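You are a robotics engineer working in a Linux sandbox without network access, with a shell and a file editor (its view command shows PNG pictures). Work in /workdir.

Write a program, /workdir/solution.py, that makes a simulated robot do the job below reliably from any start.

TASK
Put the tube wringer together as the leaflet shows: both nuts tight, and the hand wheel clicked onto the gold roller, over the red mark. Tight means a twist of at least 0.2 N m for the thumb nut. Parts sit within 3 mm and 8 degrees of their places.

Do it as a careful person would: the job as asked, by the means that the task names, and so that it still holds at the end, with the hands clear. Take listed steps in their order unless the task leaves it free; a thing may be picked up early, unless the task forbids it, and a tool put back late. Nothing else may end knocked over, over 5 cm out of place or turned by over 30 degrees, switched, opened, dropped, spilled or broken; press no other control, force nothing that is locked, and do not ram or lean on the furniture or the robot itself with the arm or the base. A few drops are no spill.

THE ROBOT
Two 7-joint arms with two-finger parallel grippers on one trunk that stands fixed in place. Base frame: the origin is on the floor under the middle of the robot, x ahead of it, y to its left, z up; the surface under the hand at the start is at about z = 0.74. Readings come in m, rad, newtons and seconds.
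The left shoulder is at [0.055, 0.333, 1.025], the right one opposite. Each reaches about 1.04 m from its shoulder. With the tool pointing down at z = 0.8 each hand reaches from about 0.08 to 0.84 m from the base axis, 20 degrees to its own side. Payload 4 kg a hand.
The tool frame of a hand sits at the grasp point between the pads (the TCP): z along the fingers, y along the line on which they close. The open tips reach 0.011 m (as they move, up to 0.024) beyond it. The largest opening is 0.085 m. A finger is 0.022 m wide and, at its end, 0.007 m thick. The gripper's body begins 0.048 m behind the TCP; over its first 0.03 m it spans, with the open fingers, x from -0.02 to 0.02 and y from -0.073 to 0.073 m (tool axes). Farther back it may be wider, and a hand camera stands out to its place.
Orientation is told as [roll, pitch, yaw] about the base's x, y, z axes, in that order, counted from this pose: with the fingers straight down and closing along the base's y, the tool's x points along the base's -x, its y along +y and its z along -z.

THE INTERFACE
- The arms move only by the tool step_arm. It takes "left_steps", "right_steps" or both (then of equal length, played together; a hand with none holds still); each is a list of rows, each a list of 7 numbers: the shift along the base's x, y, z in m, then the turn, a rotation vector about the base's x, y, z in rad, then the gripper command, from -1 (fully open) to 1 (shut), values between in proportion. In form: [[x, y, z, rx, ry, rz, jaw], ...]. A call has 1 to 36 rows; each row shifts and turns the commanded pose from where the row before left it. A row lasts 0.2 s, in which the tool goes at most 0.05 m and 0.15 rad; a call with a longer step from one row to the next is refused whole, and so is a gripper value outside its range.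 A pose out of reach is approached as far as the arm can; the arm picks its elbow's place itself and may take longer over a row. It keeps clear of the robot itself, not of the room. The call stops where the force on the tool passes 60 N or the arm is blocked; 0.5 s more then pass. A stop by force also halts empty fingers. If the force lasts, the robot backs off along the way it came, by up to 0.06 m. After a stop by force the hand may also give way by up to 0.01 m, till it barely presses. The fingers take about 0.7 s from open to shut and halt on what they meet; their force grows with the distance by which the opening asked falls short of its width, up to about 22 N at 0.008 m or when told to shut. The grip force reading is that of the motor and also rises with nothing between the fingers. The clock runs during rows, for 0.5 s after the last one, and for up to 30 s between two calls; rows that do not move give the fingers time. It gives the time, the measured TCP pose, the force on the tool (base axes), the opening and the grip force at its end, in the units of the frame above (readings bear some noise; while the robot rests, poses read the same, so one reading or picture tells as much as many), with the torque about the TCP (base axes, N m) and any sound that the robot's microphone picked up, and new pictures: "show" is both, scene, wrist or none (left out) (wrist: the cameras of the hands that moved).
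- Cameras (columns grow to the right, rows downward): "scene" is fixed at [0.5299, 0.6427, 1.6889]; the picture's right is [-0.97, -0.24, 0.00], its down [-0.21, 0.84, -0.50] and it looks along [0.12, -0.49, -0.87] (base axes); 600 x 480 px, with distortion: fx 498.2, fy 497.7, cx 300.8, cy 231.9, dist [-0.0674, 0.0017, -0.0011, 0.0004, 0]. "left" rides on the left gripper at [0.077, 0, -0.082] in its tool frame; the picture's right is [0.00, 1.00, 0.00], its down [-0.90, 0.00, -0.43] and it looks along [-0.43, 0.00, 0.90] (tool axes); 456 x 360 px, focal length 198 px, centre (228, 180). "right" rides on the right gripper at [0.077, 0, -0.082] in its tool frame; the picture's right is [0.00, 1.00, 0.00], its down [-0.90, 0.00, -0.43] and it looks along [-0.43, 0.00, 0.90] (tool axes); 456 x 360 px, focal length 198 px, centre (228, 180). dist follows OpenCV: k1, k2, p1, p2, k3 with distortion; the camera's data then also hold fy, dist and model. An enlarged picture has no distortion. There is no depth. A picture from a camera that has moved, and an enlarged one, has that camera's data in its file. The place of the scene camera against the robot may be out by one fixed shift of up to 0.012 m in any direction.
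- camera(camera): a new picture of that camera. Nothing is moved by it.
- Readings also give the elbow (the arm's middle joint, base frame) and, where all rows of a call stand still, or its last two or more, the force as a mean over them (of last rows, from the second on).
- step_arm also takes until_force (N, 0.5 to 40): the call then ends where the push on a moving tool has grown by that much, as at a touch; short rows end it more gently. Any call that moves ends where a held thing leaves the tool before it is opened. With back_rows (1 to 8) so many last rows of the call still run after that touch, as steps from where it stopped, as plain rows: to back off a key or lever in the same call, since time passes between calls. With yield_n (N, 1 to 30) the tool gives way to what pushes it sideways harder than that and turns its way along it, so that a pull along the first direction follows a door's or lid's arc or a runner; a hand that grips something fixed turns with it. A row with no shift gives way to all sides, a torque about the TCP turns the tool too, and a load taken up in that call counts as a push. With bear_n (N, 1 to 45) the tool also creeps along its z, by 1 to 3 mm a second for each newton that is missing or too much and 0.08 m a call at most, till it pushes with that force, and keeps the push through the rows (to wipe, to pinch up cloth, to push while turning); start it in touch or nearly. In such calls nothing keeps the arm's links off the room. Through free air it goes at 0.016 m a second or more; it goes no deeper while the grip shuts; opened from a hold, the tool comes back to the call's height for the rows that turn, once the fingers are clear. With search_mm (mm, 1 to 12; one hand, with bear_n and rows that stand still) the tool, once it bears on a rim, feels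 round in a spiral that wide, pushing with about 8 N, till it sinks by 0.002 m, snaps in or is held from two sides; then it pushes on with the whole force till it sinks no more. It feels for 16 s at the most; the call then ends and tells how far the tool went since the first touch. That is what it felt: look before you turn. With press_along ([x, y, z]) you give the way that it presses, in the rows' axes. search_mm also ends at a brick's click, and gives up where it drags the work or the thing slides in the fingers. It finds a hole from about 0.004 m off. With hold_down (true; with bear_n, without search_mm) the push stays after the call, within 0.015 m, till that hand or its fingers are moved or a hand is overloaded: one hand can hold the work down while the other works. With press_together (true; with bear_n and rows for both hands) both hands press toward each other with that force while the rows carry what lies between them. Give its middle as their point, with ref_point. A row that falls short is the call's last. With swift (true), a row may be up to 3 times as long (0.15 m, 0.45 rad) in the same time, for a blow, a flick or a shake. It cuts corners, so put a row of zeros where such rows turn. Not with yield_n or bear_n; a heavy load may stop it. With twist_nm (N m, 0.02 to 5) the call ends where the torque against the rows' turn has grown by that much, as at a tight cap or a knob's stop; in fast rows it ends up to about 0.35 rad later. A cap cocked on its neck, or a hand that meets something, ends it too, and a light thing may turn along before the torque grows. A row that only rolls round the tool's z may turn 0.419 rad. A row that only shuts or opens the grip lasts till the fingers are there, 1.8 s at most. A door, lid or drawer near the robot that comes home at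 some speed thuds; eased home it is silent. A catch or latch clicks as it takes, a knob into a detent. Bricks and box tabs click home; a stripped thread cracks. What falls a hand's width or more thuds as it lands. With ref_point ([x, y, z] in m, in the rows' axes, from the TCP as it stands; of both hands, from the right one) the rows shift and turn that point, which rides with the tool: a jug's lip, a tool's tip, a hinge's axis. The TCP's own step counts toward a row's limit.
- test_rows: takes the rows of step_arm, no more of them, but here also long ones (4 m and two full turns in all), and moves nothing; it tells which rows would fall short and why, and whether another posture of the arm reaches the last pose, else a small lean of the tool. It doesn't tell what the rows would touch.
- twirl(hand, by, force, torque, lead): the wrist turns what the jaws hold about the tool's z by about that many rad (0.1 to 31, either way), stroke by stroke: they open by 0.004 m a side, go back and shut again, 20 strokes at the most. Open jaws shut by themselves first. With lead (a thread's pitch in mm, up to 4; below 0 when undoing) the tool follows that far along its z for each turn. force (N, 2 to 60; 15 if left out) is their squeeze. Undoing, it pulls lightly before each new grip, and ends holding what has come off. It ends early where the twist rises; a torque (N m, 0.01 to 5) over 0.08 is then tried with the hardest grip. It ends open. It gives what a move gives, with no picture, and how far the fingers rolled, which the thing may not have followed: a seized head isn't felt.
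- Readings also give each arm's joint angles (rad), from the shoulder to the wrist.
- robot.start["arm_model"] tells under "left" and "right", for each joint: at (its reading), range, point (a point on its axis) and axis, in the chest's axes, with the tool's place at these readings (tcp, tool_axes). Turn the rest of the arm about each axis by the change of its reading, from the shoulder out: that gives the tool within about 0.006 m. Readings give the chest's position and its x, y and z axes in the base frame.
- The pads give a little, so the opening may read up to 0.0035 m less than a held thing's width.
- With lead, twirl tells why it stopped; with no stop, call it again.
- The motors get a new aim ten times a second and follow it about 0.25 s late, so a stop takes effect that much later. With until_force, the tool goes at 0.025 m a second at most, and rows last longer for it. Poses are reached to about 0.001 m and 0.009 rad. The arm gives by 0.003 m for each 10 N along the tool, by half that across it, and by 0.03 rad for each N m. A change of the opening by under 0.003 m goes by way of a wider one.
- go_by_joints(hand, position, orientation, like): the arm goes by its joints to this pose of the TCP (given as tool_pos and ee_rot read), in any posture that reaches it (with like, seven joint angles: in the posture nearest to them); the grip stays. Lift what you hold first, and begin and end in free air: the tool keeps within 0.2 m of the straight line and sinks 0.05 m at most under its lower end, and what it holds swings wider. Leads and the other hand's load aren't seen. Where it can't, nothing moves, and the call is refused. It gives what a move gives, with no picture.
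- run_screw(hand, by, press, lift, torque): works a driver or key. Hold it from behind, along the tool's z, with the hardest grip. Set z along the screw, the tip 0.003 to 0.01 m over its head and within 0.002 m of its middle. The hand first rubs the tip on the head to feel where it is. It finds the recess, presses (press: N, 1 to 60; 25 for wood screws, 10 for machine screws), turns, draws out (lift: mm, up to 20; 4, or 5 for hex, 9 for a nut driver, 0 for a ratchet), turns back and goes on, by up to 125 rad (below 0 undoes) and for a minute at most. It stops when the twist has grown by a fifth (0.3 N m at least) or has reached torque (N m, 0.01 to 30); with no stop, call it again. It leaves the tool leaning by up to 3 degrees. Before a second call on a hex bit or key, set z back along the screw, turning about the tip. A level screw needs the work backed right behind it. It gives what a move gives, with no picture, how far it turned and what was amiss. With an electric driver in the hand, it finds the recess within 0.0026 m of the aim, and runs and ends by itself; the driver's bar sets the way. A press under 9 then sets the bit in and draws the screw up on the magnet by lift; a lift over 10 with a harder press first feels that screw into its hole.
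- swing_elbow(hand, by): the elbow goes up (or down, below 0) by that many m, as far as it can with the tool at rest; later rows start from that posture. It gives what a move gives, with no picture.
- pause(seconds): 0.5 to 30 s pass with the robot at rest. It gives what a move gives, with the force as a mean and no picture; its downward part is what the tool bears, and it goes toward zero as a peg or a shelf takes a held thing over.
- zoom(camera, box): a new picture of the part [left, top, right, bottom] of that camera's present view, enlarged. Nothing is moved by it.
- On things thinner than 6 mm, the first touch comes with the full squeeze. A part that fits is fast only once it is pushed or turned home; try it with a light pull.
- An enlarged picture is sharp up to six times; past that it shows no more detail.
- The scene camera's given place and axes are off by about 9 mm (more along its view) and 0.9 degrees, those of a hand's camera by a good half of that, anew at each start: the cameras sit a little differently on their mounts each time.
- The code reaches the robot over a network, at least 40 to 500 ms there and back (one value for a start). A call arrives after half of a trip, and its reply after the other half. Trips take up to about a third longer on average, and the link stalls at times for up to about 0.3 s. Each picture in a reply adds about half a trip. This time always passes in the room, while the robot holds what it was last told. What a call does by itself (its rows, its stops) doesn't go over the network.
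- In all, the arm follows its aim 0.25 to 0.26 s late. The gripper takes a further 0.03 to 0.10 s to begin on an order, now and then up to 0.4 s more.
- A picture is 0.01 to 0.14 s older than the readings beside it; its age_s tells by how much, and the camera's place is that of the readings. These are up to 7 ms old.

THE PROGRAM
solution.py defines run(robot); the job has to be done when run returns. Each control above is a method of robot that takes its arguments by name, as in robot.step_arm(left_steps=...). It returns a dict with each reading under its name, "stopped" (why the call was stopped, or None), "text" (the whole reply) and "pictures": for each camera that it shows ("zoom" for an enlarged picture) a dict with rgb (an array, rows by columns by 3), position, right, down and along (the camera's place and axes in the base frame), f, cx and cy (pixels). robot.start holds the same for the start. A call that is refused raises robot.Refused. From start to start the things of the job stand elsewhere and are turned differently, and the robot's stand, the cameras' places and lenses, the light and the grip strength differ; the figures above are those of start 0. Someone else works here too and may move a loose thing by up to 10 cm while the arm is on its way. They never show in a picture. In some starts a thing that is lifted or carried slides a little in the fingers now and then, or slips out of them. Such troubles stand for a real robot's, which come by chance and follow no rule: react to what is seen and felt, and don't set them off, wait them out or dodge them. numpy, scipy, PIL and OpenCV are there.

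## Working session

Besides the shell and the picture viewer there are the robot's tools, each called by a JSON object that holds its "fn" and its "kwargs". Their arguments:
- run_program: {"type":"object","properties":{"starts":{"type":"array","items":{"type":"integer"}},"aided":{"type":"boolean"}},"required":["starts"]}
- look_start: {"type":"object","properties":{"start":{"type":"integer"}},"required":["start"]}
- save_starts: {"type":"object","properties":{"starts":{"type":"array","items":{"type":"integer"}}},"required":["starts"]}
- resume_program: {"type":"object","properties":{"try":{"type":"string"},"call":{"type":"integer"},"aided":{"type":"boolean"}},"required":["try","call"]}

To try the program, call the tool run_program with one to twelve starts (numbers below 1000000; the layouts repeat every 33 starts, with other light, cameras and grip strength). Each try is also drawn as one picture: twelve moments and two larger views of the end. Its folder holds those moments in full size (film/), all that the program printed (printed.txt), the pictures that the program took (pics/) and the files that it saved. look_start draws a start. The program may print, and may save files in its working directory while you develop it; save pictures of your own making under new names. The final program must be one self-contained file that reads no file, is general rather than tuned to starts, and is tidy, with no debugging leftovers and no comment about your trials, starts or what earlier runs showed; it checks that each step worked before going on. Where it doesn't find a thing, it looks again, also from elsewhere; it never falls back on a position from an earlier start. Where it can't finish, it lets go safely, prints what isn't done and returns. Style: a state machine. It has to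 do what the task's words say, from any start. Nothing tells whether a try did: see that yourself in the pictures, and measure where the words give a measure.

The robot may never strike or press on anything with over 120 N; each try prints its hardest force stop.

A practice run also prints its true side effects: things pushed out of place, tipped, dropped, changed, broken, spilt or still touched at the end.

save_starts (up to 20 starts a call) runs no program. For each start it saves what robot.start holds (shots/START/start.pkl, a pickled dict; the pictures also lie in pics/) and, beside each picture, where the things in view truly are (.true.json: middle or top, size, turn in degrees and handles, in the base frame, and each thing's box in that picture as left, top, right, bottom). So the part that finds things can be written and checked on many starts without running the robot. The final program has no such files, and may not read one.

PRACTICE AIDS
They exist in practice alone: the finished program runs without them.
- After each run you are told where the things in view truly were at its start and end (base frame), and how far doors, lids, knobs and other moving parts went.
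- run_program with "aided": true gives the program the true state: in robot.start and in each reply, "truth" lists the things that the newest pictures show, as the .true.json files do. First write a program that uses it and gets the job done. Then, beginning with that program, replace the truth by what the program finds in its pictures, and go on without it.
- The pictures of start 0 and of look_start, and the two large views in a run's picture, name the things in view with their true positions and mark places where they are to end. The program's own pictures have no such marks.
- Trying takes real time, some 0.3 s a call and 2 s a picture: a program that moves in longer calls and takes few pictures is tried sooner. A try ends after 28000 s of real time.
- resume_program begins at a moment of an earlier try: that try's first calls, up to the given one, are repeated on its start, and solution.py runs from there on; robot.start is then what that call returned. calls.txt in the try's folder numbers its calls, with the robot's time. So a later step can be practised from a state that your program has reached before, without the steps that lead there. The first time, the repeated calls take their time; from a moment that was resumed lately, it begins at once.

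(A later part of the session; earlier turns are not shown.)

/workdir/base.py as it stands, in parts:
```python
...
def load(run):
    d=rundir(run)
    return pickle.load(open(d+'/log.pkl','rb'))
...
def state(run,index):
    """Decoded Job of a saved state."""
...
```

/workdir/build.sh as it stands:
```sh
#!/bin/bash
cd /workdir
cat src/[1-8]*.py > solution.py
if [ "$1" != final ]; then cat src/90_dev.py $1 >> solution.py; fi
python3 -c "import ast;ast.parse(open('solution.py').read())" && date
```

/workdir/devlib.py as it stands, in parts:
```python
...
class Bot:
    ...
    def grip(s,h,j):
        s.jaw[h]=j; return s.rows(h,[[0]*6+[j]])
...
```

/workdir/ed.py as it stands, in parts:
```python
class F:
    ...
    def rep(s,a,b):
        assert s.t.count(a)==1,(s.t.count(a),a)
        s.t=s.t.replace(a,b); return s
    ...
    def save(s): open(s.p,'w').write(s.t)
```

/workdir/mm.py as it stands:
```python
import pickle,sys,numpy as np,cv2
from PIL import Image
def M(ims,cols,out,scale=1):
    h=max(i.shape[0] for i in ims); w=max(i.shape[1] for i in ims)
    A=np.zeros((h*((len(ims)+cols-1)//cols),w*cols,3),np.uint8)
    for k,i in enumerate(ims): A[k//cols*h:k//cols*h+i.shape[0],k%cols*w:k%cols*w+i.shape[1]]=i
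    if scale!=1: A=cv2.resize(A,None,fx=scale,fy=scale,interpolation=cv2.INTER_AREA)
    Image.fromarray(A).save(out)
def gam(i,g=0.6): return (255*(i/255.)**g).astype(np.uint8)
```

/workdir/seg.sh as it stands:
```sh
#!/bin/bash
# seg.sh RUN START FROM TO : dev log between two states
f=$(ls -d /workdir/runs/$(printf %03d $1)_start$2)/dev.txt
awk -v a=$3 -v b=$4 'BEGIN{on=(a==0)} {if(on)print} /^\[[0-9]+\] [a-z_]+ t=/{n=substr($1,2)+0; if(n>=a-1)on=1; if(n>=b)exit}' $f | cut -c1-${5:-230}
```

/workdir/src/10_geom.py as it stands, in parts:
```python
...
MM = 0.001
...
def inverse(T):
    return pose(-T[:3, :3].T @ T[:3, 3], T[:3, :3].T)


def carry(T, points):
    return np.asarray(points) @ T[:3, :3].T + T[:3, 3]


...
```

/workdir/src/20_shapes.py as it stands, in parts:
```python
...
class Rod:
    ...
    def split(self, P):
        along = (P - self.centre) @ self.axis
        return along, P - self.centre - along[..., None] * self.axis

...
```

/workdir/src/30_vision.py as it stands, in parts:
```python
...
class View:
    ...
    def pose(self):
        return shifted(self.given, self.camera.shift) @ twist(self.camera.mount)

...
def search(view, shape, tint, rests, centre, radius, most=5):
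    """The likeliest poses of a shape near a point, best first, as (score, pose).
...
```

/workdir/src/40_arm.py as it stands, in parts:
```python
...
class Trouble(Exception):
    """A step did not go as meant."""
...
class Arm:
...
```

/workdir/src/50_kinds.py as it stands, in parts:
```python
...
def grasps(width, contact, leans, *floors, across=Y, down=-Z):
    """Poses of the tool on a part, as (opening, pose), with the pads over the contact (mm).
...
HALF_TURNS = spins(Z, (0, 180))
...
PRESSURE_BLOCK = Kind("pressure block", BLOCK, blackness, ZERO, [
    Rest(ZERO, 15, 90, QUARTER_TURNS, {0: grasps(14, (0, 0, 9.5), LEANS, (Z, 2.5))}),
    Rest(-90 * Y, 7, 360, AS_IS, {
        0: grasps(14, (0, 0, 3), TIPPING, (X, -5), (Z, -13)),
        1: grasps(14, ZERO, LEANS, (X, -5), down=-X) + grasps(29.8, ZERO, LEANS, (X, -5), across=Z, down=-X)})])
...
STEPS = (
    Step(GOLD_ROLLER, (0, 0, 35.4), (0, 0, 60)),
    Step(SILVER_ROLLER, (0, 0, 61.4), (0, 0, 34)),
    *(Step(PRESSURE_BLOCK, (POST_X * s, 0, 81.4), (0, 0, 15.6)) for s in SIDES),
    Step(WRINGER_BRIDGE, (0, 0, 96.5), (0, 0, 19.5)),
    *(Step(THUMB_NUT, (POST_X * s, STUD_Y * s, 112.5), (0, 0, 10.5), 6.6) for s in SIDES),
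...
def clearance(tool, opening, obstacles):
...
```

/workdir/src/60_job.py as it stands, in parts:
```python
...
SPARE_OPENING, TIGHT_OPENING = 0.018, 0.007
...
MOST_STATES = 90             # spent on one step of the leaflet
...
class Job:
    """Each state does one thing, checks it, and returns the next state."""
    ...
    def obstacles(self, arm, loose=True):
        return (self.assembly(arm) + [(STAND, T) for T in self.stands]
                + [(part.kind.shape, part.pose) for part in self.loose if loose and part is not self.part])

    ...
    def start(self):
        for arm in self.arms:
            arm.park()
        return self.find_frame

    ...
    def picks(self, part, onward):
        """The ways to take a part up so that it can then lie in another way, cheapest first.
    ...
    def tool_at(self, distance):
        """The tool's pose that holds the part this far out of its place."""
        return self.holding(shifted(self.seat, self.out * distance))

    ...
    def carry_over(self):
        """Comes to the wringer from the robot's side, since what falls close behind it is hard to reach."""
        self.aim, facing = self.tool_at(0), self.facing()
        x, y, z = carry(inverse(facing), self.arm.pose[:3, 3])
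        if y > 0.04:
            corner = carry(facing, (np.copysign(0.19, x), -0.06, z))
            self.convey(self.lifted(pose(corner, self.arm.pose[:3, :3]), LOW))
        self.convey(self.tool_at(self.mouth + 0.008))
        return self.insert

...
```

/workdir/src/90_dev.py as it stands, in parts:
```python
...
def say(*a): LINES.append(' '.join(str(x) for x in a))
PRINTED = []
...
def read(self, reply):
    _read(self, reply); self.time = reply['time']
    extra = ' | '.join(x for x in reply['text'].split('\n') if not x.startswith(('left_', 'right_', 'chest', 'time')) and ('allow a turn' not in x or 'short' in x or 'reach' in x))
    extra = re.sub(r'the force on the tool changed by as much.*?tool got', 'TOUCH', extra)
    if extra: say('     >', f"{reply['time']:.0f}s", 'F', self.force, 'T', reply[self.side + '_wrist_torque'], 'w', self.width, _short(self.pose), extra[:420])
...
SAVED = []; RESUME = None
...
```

```bash
cd /workdir && python3 - <<'E'
from ed import F
F('60_job.py').rep("        if y > 0.04:\n","        if y > 0.04 and abs(x) > 0.07:\n").save()
E
cat > src/99_inject.py <<'E'

# dev: trouble after letting go in place, or fingers opened half way in; nuts by fast strokes; short patience
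HIT = set(); MOST_STATES = 28
def _mode(j): return int(abs(j.robot.start['left_ft_force'][0]) * 10 + abs(j.robot.start['right_ft_force'][1]) * 10 + 0.5) % 2
_let_go = Job.let_go
def let_go(self):
    _let_go(self); k = STEPS.index(self.step)
    if self.now == 'press_home' and k not in HIT and k in (0, 1, 3, 4, 6, 7) and _mode(self) == 0:
        HIT.add(k); raise Trouble(f'INJECT in place {k}')
Job.let_go = let_go
_feel3 = Arm.feel
def feel(self, goal, force, stride=2 * MM, **o):
    j = JOB[0]; k = STEPS.index(j.step) if j.step else -1
    if j.now == 'insert' and k not in HIT and k in (0, 1, 2, 4, 5, 7) and _mode(j) == 1:
        HIT.add(k); _feel3(self, j.tool_at(j.mouth * (0.45 if k == 7 else 0.7)), 6); self.grip(self.width + 0.012)
        raise Trouble(f'INJECT half way {k}')
    return _feel3(self, goal, force, stride, **o)
Arm.feel = feel
def print(*a, **k):
    say(*a); PRINTED.append(a)
    if len(PRINTED) < 13 or not str(a[0]).startswith('Trouble'): builtins.print(f"[{len(SAVED) - 1}]", *a, **k)
E
./build.sh src/99_inject.py
```

```text
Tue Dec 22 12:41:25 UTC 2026
```

{"fn": "run_program", "kwargs": {"starts": [165,168,172,176,111], "aided": true}}

```text
start 165: the program ran to its end; ended at 1255 s after 357 calls; force stops 0; side effects: none; picture: runs/026_start165/film.png
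truly, at the start (base frame, m): gold roller middle [0.626, -0.156, 0.761], turned 26.0 degrees; silver roller middle [0.692, -0.158, 0.761], turned -4.0 degrees; pressure block middle [0.723, 0.283, 0.755], turned 16.0 degrees; pressure block middle [0.805, 0.317, 0.755], turned 85.0 degrees; wringer bridge middle [0.659, 0.436, 0.752], turned -76.0 degrees; hand wheel middle [0.764, -0.172, 0.769], turned 169.0 degrees; thumb nut middle [0.638, 0.254, 0.747], turned 119.0 degrees; thumb nut middle [0.847, 0.045, 0.747], turned -11.0 degrees; roller rest middle [0.697, -0.159, 0.746], turned -101.0 degrees
truly, at the end (base frame, m): gold roller middle [0.716, 0.113, 0.775], turned 0.0 degrees; silver roller middle [0.716, 0.124, 0.801], turned 180.0 degrees; pressure block middle [0.716, 0.176, 0.821], turned 0.0 degrees; pressure block middle [0.716, 0.074, 0.821], turned 90.0 degrees; wringer bridge middle [0.716, 0.124, 0.849], turned 90.0 degrees; hand wheel middle [0.764, -0.172, 0.769], turned 169.0 degrees; thumb nut middle [0.697, 0.176, 0.853], turned 173.0 degrees; thumb nut middle [0.735, 0.074, 0.853], turned 144.0 degrees; blue painting middle [0.626, -0.45, 0.748], turned -86.0 degrees
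[8] Trouble: INJECT in place 0
[19] Trouble: INJECT in place 1
[36] Trouble: INJECT in place 3
[47] Trouble: INJECT in place 4
[63] Trouble: the part left the fingers
[72] Trouble: the thumb nut is not where it was seen
[82] Trouble: INJECT in place 6
[87] Trouble: the thumb nut left the fingers
[88] Not fitted: thumb nut, hand wheel.

start 168: the program ran to its end; ended at 1464 s after 342 calls; force stops 0; side effects: none; picture: runs/026_start168/film.png
truly, at the start (base frame, m): gold roller middle [0.399, -0.234, 0.761], turned 38.0 degrees; silver roller middle [0.464, -0.222, 0.761], turned 8.0 degrees; pressure block middle [0.4, 0.248, 0.755], turned -163.0 degrees; pressure block middle [0.325, 0.068, 0.755], turned 91.0 degrees; wringer bridge middle [0.545, 0.273, 0.752], turned 17.0 degrees; hand wheel middle [0.537, -0.222, 0.769], turned -180.0 degrees; thumb nut middle [0.616, 0.007, 0.747], turned 146.0 degrees; thumb nut middle [0.643, -0.075, 0.747], turned -51.0 degrees; roller rest middle [0.469, -0.222, 0.746], turned -90.0 degrees; crimson swatch middle [0.504, 0.627, 0.75], turned -96.0 degrees; navy swatch middle [0.573, 0.628, 0.75], turned -96.0 degrees; tube wringer leaflet middle [0.805, 0.094, 0.873], turned -96.0 degrees; orange swatch middle [0.635, 0.626, 0.75], turned -94.0 degrees
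truly, at the end (base frame, m): gold roller middle [0.516, -0.035, 0.775], turned 170.0 degrees; pressure block middle [0.516, 0.026, 0.821], turned 180.0 degrees; pressure block middle [0.516, -0.076, 0.821], turned 90.0 degrees; wringer bridge middle [0.516, -0.025, 0.849], turned -90.0 degrees; hand wheel middle [0.516, -0.103, 0.775], turned -180.0 degrees; thumb nut middle [0.497, 0.026, 0.853], turned -164.0 degrees; thumb nut middle [0.535, -0.076, 0.853], turned 4.0 degrees; blue painting middle [0.426, -0.6, 0.748], turned -86.0 degrees; crimson swatch middle [0.504, 0.627, 0.75], turned -96.0 degrees; green painting middle [0.556, -0.6, 0.748], turned -93.0 degrees; navy swatch middle [0.573, 0.628, 0.75], turned -96.0 degrees; mint swatch middle [0.504, 0.712, 0.75], turned -90.0 degrees; roller rest middle [0.469, -0.222, 0.746], turned -90.0 degrees; orange swatch middle [0.635, 0.626, 0.75], turned -94.0 degrees
[8] Trouble: INJECT in place 0
[19] Trouble: INJECT in place 1
[36] Trouble: INJECT in place 3
[47] Trouble: INJECT in place 4
[61] Trouble: the thumb nut is not where it was seen
[71] Trouble: INJECT in place 6
[84] Trouble: INJECT in place 7
[91] The tube wringer is assembled.

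start 172: the program ran to its end; ended at 1677 s after 515 calls; force stops 0; side effects: none; picture: runs/026_start172/film.png
truly, at the start (base frame, m): gold roller middle [0.629, -0.214, 0.761], turned 35.0 degrees; silver roller middle [0.695, -0.206, 0.761], turned 6.0 degrees; pressure block middle [0.412, -0.044, 0.755], turned 132.0 degrees; pressure block middle [0.529, -0.079, 0.755], turned -33.0 degrees; wringer bridge middle [0.624, 0.214, 0.752], turned -7.0 degrees; hand wheel middle [0.768, -0.208, 0.769], turned 178.0 degrees; thumb nut middle [0.753, 0.1, 0.747], turned 101.0 degrees; thumb nut middle [0.776, 0.163, 0.747], turned -7.0 degrees; roller rest middle [0.7, -0.206, 0.746], turned -92.0 degrees
truly, at the end (base frame, m): gold roller middle [0.616, -0.035, 0.775], turned 3.0 degrees; silver roller middle [0.617, -0.024, 0.801], turned 3.0 degrees; pressure block middle [0.616, -0.076, 0.821], turned 90.0 degrees; pressure block middle [0.616, 0.026, 0.821], turned 0.0 degrees; wringer bridge middle [0.616, -0.026, 0.849], turned -90.0 degrees; hand wheel middle [0.617, -0.109, 0.774], turned 156.0 degrees; thumb nut middle [0.597, 0.026, 0.853], turned 61.0 degrees; thumb nut middle [0.635, -0.076, 0.853], turned -23.0 degrees; blue painting middle [0.526, -0.6, 0.748], turned -86.0 degrees; crimson swatch middle [0.604, 0.627, 0.75], turned -96.0 degrees
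[7] Trouble: INJECT half way 0
[17] Trouble: INJECT half way 1
[24] Trouble: the pressure block is not where it was seen
[29] Trouble: the pressure block is not where it was seen
[39] Trouble: INJECT half way 2
[46] Trouble: the pressure block is not where it was seen
[60] Trouble: INJECT half way 4
[70] Trouble: INJECT half way 5
[88] Trouble: INJECT half way 7
[90] Trouble: the hand wheel is not in its place
[94] Trouble: no way to take the hand wheel to its place
[98] Trouble: no hand wheel was seen
[112] Not fitted: hand wheel.

start 176: the program ran to its end; ended at 517 s after 229 calls; force stops 0; side effects: none; picture: runs/026_start176/film.png
truly, at the start (base frame, m): gold roller middle [0.542, -0.157, 0.761], turned 37.0 degrees; silver roller middle [0.607, -0.146, 0.761], turned 8.0 degrees; pressure block middle [0.528, 0.105, 0.755], turned -16.0 degrees; pressure block middle [0.633, 0.301, 0.755], turned -173.0 degrees; wringer bridge middle [0.671, 0.44, 0.752], turned -9.0 degrees; hand wheel middle [0.68, -0.146, 0.769], turned 180.0 degrees; thumb nut middle [0.725, 0.305, 0.747], turned 157.0 degrees; thumb nut middle [0.711, 0.192, 0.747], turned 42.0 degrees; roller rest middle [0.612, -0.146, 0.746], turned -90.0 degrees
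truly, at the end (base frame, m): gold roller middle [0.617, 0.113, 0.775], turned 0.0 degrees; silver roller middle [0.616, 0.125, 0.801], turned 0.0 degrees; pressure block middle [0.738, 0.009, 0.747], turned 11.0 degrees; pressure block middle [0.616, 0.181, 0.828], turned -179.0 degrees; wringer bridge middle [0.671, 0.44, 0.752], turned -9.0 degrees; hand wheel middle [0.68, -0.146, 0.769], turned 180.0 degrees; thumb nut middle [0.725, 0.305, 0.747], turned 157.0 degrees; thumb nut middle [0.711, 0.192, 0.747], turned 42.0 degrees; blue painting middle [0.526, -0.45, 0.748], turned -86.0 degrees; green painting middle [0.656, -0.45, 0.748], turned -93.0 degrees
[7] Trouble: INJECT half way 0
[17] Trouble: INJECT half way 1
[27] Trouble: INJECT half way 2
[30] Trouble: the fingers met something on the way to the pressure block
[37] Trouble: the part left the fingers
[49] Trouble: the arm fell short
[51] Not fitted: pressure block, pressure block, bridge, thumb nut, thumb nut, hand wheel.

start 111: the program ran to its end; ended at 901 s after 301 calls; force stops 0; side effects: wring block2 on the floor; picture: runs/026_start111/film.png
truly, at the start (base frame, m): gold roller middle [0.489, -0.312, 0.761], turned 50.0 degrees; silver roller middle [0.55, -0.288, 0.761], turned 20.0 degrees; pressure block middle [0.732, 0.03, 0.755], turned -85.0 degrees; pressure block middle [0.836, 0.277, 0.755], turned -40.0 degrees; wringer bridge middle [0.488, 0.246, 0.752], turned -64.0 degrees; hand wheel middle [0.622, -0.272, 0.769], turned -168.0 degrees; thumb nut middle [0.51, -0.03, 0.747], turned -39.0 degrees; thumb nut middle [0.74, 0.074, 0.747], turned 116.0 degrees; roller rest middle [0.555, -0.287, 0.746], turned -78.0 degrees
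truly, at the end (base frame, m): gold roller middle [0.616, -0.035, 0.775], turned 0.0 degrees; silver roller middle [0.617, -0.025, 0.801], turned 0.0 degrees; pressure block middle [0.616, 0.026, 0.821], turned -90.0 degrees; pressure block middle [0.005, -0.132, 0.007], turned 17.0 degrees; wringer bridge middle [0.488, 0.246, 0.752], turned -64.0 degrees; hand wheel middle [0.622, -0.272, 0.769], turned -168.0 degrees; thumb nut middle [0.51, -0.03, 0.747], turned -39.0 degrees; thumb nut middle [0.74, 0.074, 0.747], turned 116.0 degrees; blue painting middle [0.526, -0.6, 0.748], turned -86.0 degrees; roller rest middle [0.555, -0.287, 0.746], turned -78.0 degrees; crimson swatch middle [0.604, 0.627, 0.75], turned -96.0 degrees; green painting middle [0.656, -0.6, 0.748], turned -93.0 degrees
[7] Trouble: INJECT half way 0
[17] Trouble: INJECT half way 1
[27] Trouble: INJECT half way 2
[36] Trouble: the part left the fingers
[41] Trouble: the pressure block is not where it was seen
[46] Trouble: the pressure block is not where it was seen
[51] Trouble: the pressure block is not where it was seen
[56] Trouble: the pressure block is not where it was seen
[61] Not fitted: pressure block, bridge, thumb nut, thumb nut, hand wheel.
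```

```bash
cd /workdir; echo == 111; ./seg.sh 26 111 33 38 220; echo == 176; ./seg.sh 26 176 27 50 230 | grep -v "^    fit"
```

```text
== 111
[33] choose t=312 cpu=0.1 pressure block/0 0.93 (0.8364,0.2769,0.7550,48.9) left cost 1.35 lean 18/18 spot None
    view#25 true [([0.616, 0.026, 0.821], -90.0), ([0.836, 0.277, 0.755], -40.0)]
    spot#26 0 0.87 (0.8360,0.2771,0.7550,50.5); 0 0.86 (0.8360,0.2772,0.7551,50.6); 1 0.45 (0.8385,0.2740,0.7588,141.3); 1 0.45 (0.8394,0.2739,0.7635,142.8)
[34] approach t=320 cpu=1.2 
    feel [-6.31  4.99 27.25] -> [ 0.89 -3.31 -0.35] F [-0.4  0.7 -0.6]
    feel [-354.42  219.51  -66.4 ] -> [-356.02  218.8   -45.7 ] F [-0.4 -0.7 -1.1]
[35] pick t=331 cpu=0.0 w 0.0143 q [-0.12  1.24 -0.42  0.59  0.22  1.1   0.64]
     > 340s F [-1.7 -1.4 -0.1] T [0.13, -0.1, 0.03] w 0.0 (0.6009,-0.0412,0.9223,-6.5) heard: thud | stopped in row 18 (left hand): the held thing left the tool; the commanded pose is now the measured one
[36] carry_over t=340 cpu=0.0 w 0.0 q [ 0.68  0.74  0.01  1.21  0.19  0.94 -0.65]
Trouble: the part left the fingers
[37] recover t=348 cpu=0.0 
    view#27 true [([0.616, 0.026, 0.821], -90.0), ([0.005, -0.132, 0.007], 17.0)]
[38] survey t=388 cpu=25.5 thumb nut/0 1.13 (0.7395,0.0747,0.7470,-0.0); thumb nut/0 1.09 (0.5093,-0.0304,0.7470,-0.0); bridge/0 0.92 (0.4879,0.2458,0.7400,115.6); hand wheel/0 0.79 (0.6212,-0.2723,0.7688,-78.3); pressur
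== 176
    view#19 true [([0.528, 0.105, 0.755], -16.0), ([0.616, 0.176, 0.844], -180.0)]
    feel [ 0.02 -0.73 17.7 ] -> [ 0.8  -0.03 13.8 ] F [-1.9  0.7  5.4]
[27] insert t=221 cpu=0.0 
Trouble: INJECT half way 2
[28] recover t=223 cpu=0.0 
     > 228s F [ 1.  -0.2  0.7] T [-0.02, 0.01, 0.0] w 0.0 (0.6166,0.1756,0.8596,0.4) stopped in row 16 (left hand): TOUCH
    feel [ 0.06 -0.48 32.6 ] -> [ 0.06 -0.08  7.9 ] F [ 1.  -0.2  0.7]
[29] feel_place t=231 cpu=0.0 
     > 233s F [0.3 2.1 1.9] T [0.08, 0.01, 0.01] w 0.0224 (0.6161,0.1769,0.8645,0.4) stopped in row 5 (left hand): TOUCH
    feel [-0.52 -0.49 28.43] -> [-0.02  1.31 16.13] F [0.3 2.1 1.9]
[30] pick t=233 cpu=0.0 w 0.0224 q [ 0.06  0.84 -0.43  1.26  0.36  1.12 -0.52]
Trouble: the fingers met something on the way to the pressure block
[31] recover t=240 cpu=0.0 
    view#20 true [([0.528, 0.105, 0.755], -16.0), ([0.616, 0.181, 0.828], -180.0)]
[32] survey t=277 cpu=26.1 thumb nut/0 1.13 (0.7111,0.1921,0.7470,0.0); thumb nut/0 1.03 (0.7255,0.3047,0.7470,-0.0); bridge/0 0.87 (0.6711,0.4397,0.7400,171.4); pressure block/0 0.86 (0.5280,0.1043,0.7550,75.4); hand wheel/0 0.76
    spot#26 0 0.81 (0.5273,0.1032,0.7538,77.9); 0 0.81 (0.5274,0.1032,0.7540,77.9); 0 0.81 (0.5273,0.1032,0.7536,78.0); 1 0.64 (0.6160,0.1802,0.8298,90.3)
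    spot#28 0 0.79 (0.5274,0.1032,0.7538,77.9); 0 0.78 (0.5274,0.1032,0.7540,77.9); 0 0.78 (0.5273,0.1032,0.7536,78.0); 0 0.73 (0.5275,0.1032,0.7542,77.8)
    spot#30 1 0.56 (0.6048,0.1501,0.8219,-85.7); 1 0.55 (0.5991,0.1513,0.8135,-88.9); 1 0.53 (0.6162,0.1802,0.8292,90.7); 1 0.53 (0.6162,0.1802,0.8293,90.7)
[33] search_frame t=316 cpu=22.7 thumb nut/0 1.13 (0.7111,0.1921,0.7470,0.0); thumb nut/0 1.03 (0.7255,0.3047,0.7470,-0.0); bridge/0 0.87 (0.6711,0.4397,0.7400,171.4); pressure block/0 0.86 (0.5280,0.1043,0.7550,75.4); hand wheel/
[34] choose t=316 cpu=0.5 pressure block/0 0.86 (0.5280,0.1043,0.7550,75.4) left cost 1.02 lean 24/24 spot None
    spot#32 0 0.91 (0.5274,0.1048,0.7550,73.7); 0 0.84 (0.5273,0.1048,0.7630,73.5); 1 0.56 (0.5195,0.1072,0.7550,-16.1); 1 0.55 (0.5290,0.1125,0.7550,-106.1)
[35] approach t=329 cpu=1.1 
    feel [ 3.06 10.99 25.21] -> [-0.54 -0.71 -0.69] F [0.5 0.1 0.5]
    feel [ 70.51 -88.81 -66.4 ] -> [ 70.01 -88.7  -46.4 ] F [ 0.5  0.3 -0.1]
[36] pick t=337 cpu=0.0 w 0.0141 q [-0.34  1.06 -0.99  1.58  0.55  0.85  1.18]
     > 340s F [0.6 0.9 0. ] T [0.01, 0.02, 0.0] w 0.0002 (0.5655,0.1397,0.9252,-58.9) stopped in row 15 (left hand): the held thing left the tool; the commanded pose is now the measured one
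[37] carry_over t=340 cpu=0.0 w 0.0002 q [-0.2   0.66 -0.75  1.57  0.36  0.88  0.43]
Trouble: the part left the fingers
[38] recover t=346 cpu=0.0 
    view#33 true [([0.478, 0.127, 0.747], -133.0), ([0.616, 0.181, 0.828], -180.0)]
[39] survey t=385 cpu=26.9 thumb nut/0 1.08 (0.7113,0.1928,0.7470,0.0); thumb nut/0 1.02 (0.7261,0.3044,0.7470,0.0); bridge/0 0.86 (0.6717,0.4391,0.7400,171.4); pressure block/1 0.86 (0.4785,0.1261,0.7470,136.9); hand wheel/0 0.73
    spot#40 1 0.73 (0.6160,0.1804,0.8298,90.2); 1 0.73 (0.6160,0.1804,0.8298,90.3); 1 0.73 (0.6160,0.1804,0.8298,90.2); 1 0.71 (0.4802,0.1261,0.7495,136.0)
    spot#42 1 0.74 (0.4802,0.1262,0.7498,136.0); 1 0.73 (0.4788,0.1250,0.7500,136.0); 1 0.55 (0.6133,0.1728,0.8446,85.0); 1 0.55 (0.6087,0.1732,0.8550,87.8)
    spot#43 1 0.54 (0.6025,0.1509,0.8204,-87.8); 1 0.53 (0.6047,0.1512,0.8180,-87.1); 1 0.52 (0.6162,0.1804,0.8296,90.4); 1 0.52 (0.6162,0.1804,0.8296,90.4)
[40] search_frame t=426 cpu=23.2 thumb nut/0 1.08 (0.7113,0.1928,0.7470,0.0); thumb nut/0 1.02 (0.7261,0.3044,0.7470,0.0); bridge/0 0.86 (0.6717,0.4391,0.7400,171.4); pressure block/1 0.86 (0.4785,0.1261,0.7470,136.9); hand wheel/
[41] calibrate t=456 cpu=0.3 
[41] choose t=456 cpu=4.0 pressure block/1 0.86 (0.4785,0.1261,0.7470,136.9) right cost 3.39 lean 40/50 spot pressure block/0 1.00 (0.4663,0.1241,0.7550,-44.8)
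    spot#49 1 0.89 (0.4783,0.1269,0.7470,136.8); 1 0.85 (0.4782,0.1268,0.7475,136.6); 1 0.58 (0.4607,0.1444,0.7470,-46.6); 1 0.58 (0.4606,0.1444,0.7471,-46.5)
[42] approach t=466 cpu=1.5 
    feel [-12.93  12.08  22.08] -> [-0.73  0.08 -1.62] F [-0.4  0.6  0.4]
    feel [  0.   0. -20.] -> [-0.4  0.1  0.1] F [ 0.6  0.6 -0.6]
[43] pick t=476 cpu=0.0 w 0.0139 q [ 0.94  1.25 -0.59  0.92  1.17  1.59  0.81]
    view#50 true [([0.466, 0.123, 0.77], 134.0), ([0.616, 0.181, 0.828], -180.0)]
     > 484s F [-0.1 -0.8  0.6] T [-0.02, 0.0, 0.0] w 0.0139 (0.4523,0.1100,0.7670,45.4) stopped in row 10 (right hand): TOUCH
    feel [ 0.41  0.25 20.36] -> [0.81 0.85 7.06] F [-0.1 -0.8  0.6]
[44] set_down t=486 cpu=0.1 
[45] choose t=486 cpu=0.4 pressure block/0 0.86 (0.4663,0.1241,0.7550,-134.8) right cost 0.73 lean 12/12 spot None
    view#51 true [([0.467, 0.125, 0.755], 135.0), ([0.616, 0.181, 0.828], -180.0)]
    spot#52 0 0.86 (0.4673,0.1247,0.7550,43.9); 0 0.85 (0.4674,0.1246,0.7558,44.4); 1 0.50 (0.4680,0.1234,0.7587,136.6); 1 0.46 (0.4683,0.1229,0.7578,134.3)
[46] approach t=493 cpu=1.6 
    feel [-4.25  2.88 27.99] -> [-0.85 -1.12 -1.01] F [-0.4 -0.4 -0.3]
    feel [  50.65 -148.57  -66.4 ] -> [  50.35 -147.97  -46.2 ] F [ 0.1 -0.5  0.4]
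[47] pick t=501 cpu=0.0 w 0.0139 q [ 0.6   1.13 -0.87  1.1   0.99  1.36 -2.26]
[48] carry_over t=505 cpu=0.0 w 0.0139 q [ 0.67  1.26 -0.94  0.39  1.06  1.52 -0.98]
    view#53 true [([0.616, 0.176, 0.85], 179.0), ([0.616, 0.182, 0.828], 180.0)]
    MOVE FAILED right [('(0.6131,0.1756,0.8679,0.2)', '-0.008', '2.33')] q [ 0.67  1.27 -0.94  0.38  1.05  1.51 -0.98] | time: 506.4 | left_tool_pos: [0.3895, 0.4697, 1.085] | left_ee_rot: [-0.002, -0.002, 3.142] | left_ft_force: 
[49] insert t=506 cpu=0.0 
Trouble: the arm fell short
[50] recover t=506 cpu=0.0 
```

```bash
cd /workdir && echo == 165; ./seg.sh 26 165 62 64 220;  ./seg.sh 26 165 83 88 330; echo == 172; ./seg.sh 26 172 88 94 230 | grep -v "^    fit"
```

```text
== 165
    feel [-9.35  2.79 26.08] -> [-0.25 -0.31 -0.52] F [ 0.  -0.2  0. ]
    feel [  0.   0. -20.] -> [ 0.2  0.5 -0.2] F [ 0.1  0.5 -1.1]
[62] pick t=674 cpu=0.0 w 0.0255 q [ 0.35  1.36  0.02  0.32 -0.02  1.11  0.01]
     > 676s F [-0.1 -0.1  1.7] T [0.04, 0.07, -0.03] w 0.0 (0.7926,0.0428,0.8394,-30.8) stopped in row 8 (left hand): the held thing left the tool; the commanded pose is now the measured one
[63] set_down t=676 cpu=0.0 
Trouble: the part left the fingers
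[64] recover t=685 cpu=0.0 
Trouble: INJECT in place 6
[83] recover t=1203 cpu=0.0 
     > 1209s F [-0.3  0.3  0.4] T [-0.05, -0.05, 0.05] w 0.0002 (0.7337,0.0757,0.8854,-20.0) stopped in row 13 (left hand): TOUCH
    feel [ 0.46  0.5  27.27] -> [0.76 0.9  9.27] F [-0.3  0.3  0.4]
[84] feel_place t=1211 cpu=0.0 
    feel [-2.66  0.46 27.98] -> [-0.36  1.56  0.28] F [ 0.4  0.2 -0.3]
[85] pick t=1218 cpu=0.0 w 0.0259 q [ 0.36  1.09 -0.01  0.59  0.01  1.35 -0.02]
    feel [ 0.15 -0.05  0.97] -> [ 0.2  -0.01  0.97] F [-1.6  1.   4.6]
[86] insert t=1219 cpu=0.0 
     > 1230s F [-0.3  0.5 -0.3] T [-0.04, 0.0, 0.0] w 0.0392 (0.7328,0.0750,0.8742,-38.6) fingers rolled: 0.192 | strokes: 2 | stopped: the twist at the wrist rose to the torque asked for
    feel [ 0.08 -0.04 -6.28] -> [-0.62 -0.64 -0.18] F [ 0.2 -0.5 -0.4]
     > 1249s F [0.2 0.6 1.8] T [0.0, 0.02, 0.02] w 0.0 (0.7297,0.0767,0.8850,-25.6) fingers rolled: 0.716 | strokes: 1 | stopped: the grip shut on nothing
[87] tighten t=1249 cpu=0.0 
Trouble: the thumb nut left the fingers
Not fitted: thumb nut, hand wheel.
[88] finish t=1255 cpu=0.0 
== 172
    view#79 true [([0.615, -0.128, 0.774], -180.0)]
    feel [17.17  0.49  0.32] -> [ 6.67  0.42 -0.28] F [-0.3 -0.5 -0.3]
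[88] insert t=1201 cpu=0.1 
Trouble: INJECT half way 7
[89] recover t=1203 cpu=0.0 
     > 1208s F [-0.7 -1.2 -0.3] T [-0.01, 0.0, 0.03] w 0.0 (0.6158,-0.1365,0.7883,-89.7) stopped in row 12 (right hand): TOUCH
    feel [ -0.69 -31.63  -0.59] -> [ -0.19 -13.23  -0.39] F [-0.7 -1.2 -0.3]
[90] feel_place t=1210 cpu=0.0 
Trouble: the hand wheel is not in its place
[91] recover t=1220 cpu=0.0 
    view#80 true [([0.617, -0.109, 0.774], 156.0)]
[92] survey t=1244 cpu=8.2 hand wheel/0 0.54 (0.5789,-0.0818,0.7688,-2.0)
    spot#87 0 0.39 (0.6274,-0.1381,0.8018,-166.5); 0 0.38 (0.6297,-0.1385,0.8218,179.1); 0 0.37 (0.6356,-0.1113,0.8397,-176.4); 0 0.37 (0.6354,-0.1053,0.8558,-172.9)
    spot#89 0 0.43 (0.6049,-0.1431,0.8095,-9.5); 0 0.43 (0.6041,-0.1415,0.8172,-10.7); 0 0.43 (0.6048,-0.1427,0.8112,-8.9); 0 0.42 (0.6061,-0.1434,0.8075,-6.5)
    spot#90 2 0.46 (0.6167,-0.1088,0.7653,-0.0); 2 0.42 (0.6158,-0.1050,0.7725,-1.0); 2 0.42 (0.6170,-0.1078,0.7583,0.0); 0 0.39 (0.6096,-0.0992,0.7779,2.8)
[93] search_frame t=1296 cpu=44.5 hand wheel/0 0.54 (0.5789,-0.0818,0.7688,-2.0)
[94] choose t=1296 cpu=0.8 
```

```bash
cd /workdir && export OMP_NUM_THREADS=1 OPENBLAS_NUM_THREADS=1 && ls -d runs/01[67]_*/log.pkl | wc -l; python3 - <<'E'
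from base import *
import re
rows=[]
for d in sorted(glob.glob('runs/01[67]_start*')):
    txt=open(d+'/dev.txt').read(); S=pickle.load(open(d+'/states.pkl','rb'))
    o=next((x for x in S if x[1]=='choose'),None)
    if not o: continue
    F=np.array(o[2][3]['frame'][1]); F=F if F[:2,1]@F[:2,3]>0 else F@HALF_TURNS[1]; F0=np.array(o[2][3]['frame'][1])
    for seg in txt.split('  DROP ')[1:]:
        head=seg.split('\n')[0]; name=head.split(' at row')[0]
        at=carry(inverse(F)@F0,np.array([float(x) for x in re.findall(r'-?\d+\.\d*',head.split('frame')[1])])*MM)
        m=re.search(r'true (\[.*\])',seg)
        if not m or name not in('pressure block','thumb nut'): continue
        P=np.array([carry(inverse(F),c) for c,_ in eval(m.group(1))]); P=P[[abs(p[2]-0.0814)>0.003 and abs(p[2]-0.1125)>0.002 for p in P]]
        if len(P): p=P[np.argmin(np.linalg.norm(P[:,:2]-at[:2],axis=1))]; rows.append((name[:3],*np.round(at*1000).astype(int),*np.round((p-at)[:2]*1000).astype(int),int(p[2]*1000)))
for r in sorted(rows,key=lambda r:(r[0],r[3])): print('%s(%d,%d,%d)%+d%+d/%d'%r,end='  ')
print()
j=state('26:176',41); print([(p.kind.name,round(p.score,2),np.round(p.pose[:3,3],3),p.perched) for p in j.loose if p.kind is PRESSURE_BLOCK])
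for p in j.loose:
    if p.perched:
        j.part=p; print([ (o,[(m.arm.side,round(m.cost,2),m.width) for m in j.picks(p,o)[:3]]) for o in (0,1)])
        for w,tool in p.rest.grasps[1]:
            if abs((p.pose@tool)[2,2])>0.99: print(w,clearance(p.pose@tool,w+TIGHT_OPENING,j.obstacles(j.arms[0])))
E
```

```text
8Traceback (most recent call last):
  File "<stdin>", line 5, in <module>
FileNotFoundError: [Errno 2] No such file or directory: 'runs/017_start0/dev.txt'
```

```bash
cd /workdir && export OMP_NUM_THREADS=1 OPENBLAS_NUM_THREADS=1 && cat > t32.py <<'E'
from base import *
import re
rows=[]
for d in sorted(glob.glob('runs/01[4-7]_start*/dev.txt')):
    txt=open(d).read(); S=pickle.load(open(d[:-8]+'/states.pkl','rb'))
    o=next((x for x in S if x[1]=='choose'),None)
    if not o: continue
    F=np.array(o[2][3]['frame'][1]); F=F if F[:2,1]@F[:2,3]>0 else F@HALF_TURNS[1]; F0=np.array(o[2][3]['frame'][1])
    for seg in txt.split('  DROP ')[1:]:
        head=seg.split('\n')[0]; name=head.split(' at row')[0]
        at=carry(inverse(F)@F0,np.array([float(x) for x in re.findall(r'-?\d+\.\d*',head.split('frame')[1])])*MM)
        m=re.search(r'true (\[.*\])',seg)
        if not m or name not in('pressure block','thumb nut'): continue
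        P=np.array([carry(inverse(F),c) for c,_ in eval(m.group(1))]); P=P[[abs(p[2]-0.0814)>0.003 and abs(p[2]-0.1125)>0.002 for p in P]]
        if len(P): p=P[np.argmin(np.linalg.norm(P[:,:2]-at[:2],axis=1))]; rows.append((name[:3],*np.round(at*1000).astype(int),*np.round((p-at)[:2]*1000).astype(int),int(p[2]*1000)))
for r in sorted(rows,key=lambda r:(r[0],r[3])): print('%s(%d,%d,%d)%+d%+d/%d'%r,end='  ')
print()
j=state('26:176',41); print([(p.kind.name,round(p.score,2),np.round(p.pose[:3,3],3),p.perched) for p in j.loose if p.kind is PRESSURE_BLOCK])
for p in j.loose:
    if p.perched:
        j.part=p; print([ (o,[(m.arm.side,round(m.cost,2),m.width) for m in j.picks(p,o)[:3]]) for o in (0,1)])
        for w,tool in p.rest.grasps[1]:
            if abs((p.pose@tool)[2,2])>0.99: print(w,clearance(p.pose@tool,w+TIGHT_OPENING,j.obstacles(j.arms[0])))
E
python3 t32.py
```

```text
pre(-207,-120,80)+0-1/15  pre(-44,-103,99)-8-6/15  pre(-85,-134,100)-24+1/6  pre(-40,-83,105)-89+23/7  pre(-27,-100,110)-18-10/7  pre(-91,-44,121)+11-31/14  pre(-87,-53,149)+2-2/14  pre(51,0,166)-34+144/7  pre(-43,-15,177)+123+90/14  pre(-28,-68,177)+82-19/14  pre(-177,-113,178)+4+175/14  pre(22,-22,178)+8-18/14  pre(17,-33,183)-8-5/23  pre(-67,-47,183)-157-12/7  thu(-44,-166,64)+0+0/7  thu(3,-140,87)+1+6/6  thu(20,-115,89)-5-19/7  thu(-21,-133,95)+31+16/6  thu(54,-82,99)-35+13/6  thu(-123,-58,101)+4+45/7  thu(-50,-21,162)-93+217/6  thu(-51,-20,163)-66+44/11  thu(-79,-29,166)-15-1/15  thu(-50,-56,167)-38-81/6  thu(-84,-23,168)-12-4/15  thu(21,9,169)+17+6/116  
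[('pressure block', 0.86, array([0.479, 0.126, 0.747]), np.False_), ('pressure block', 0.68, array([0.299, 0.039, 0.747]), np.False_)]
```

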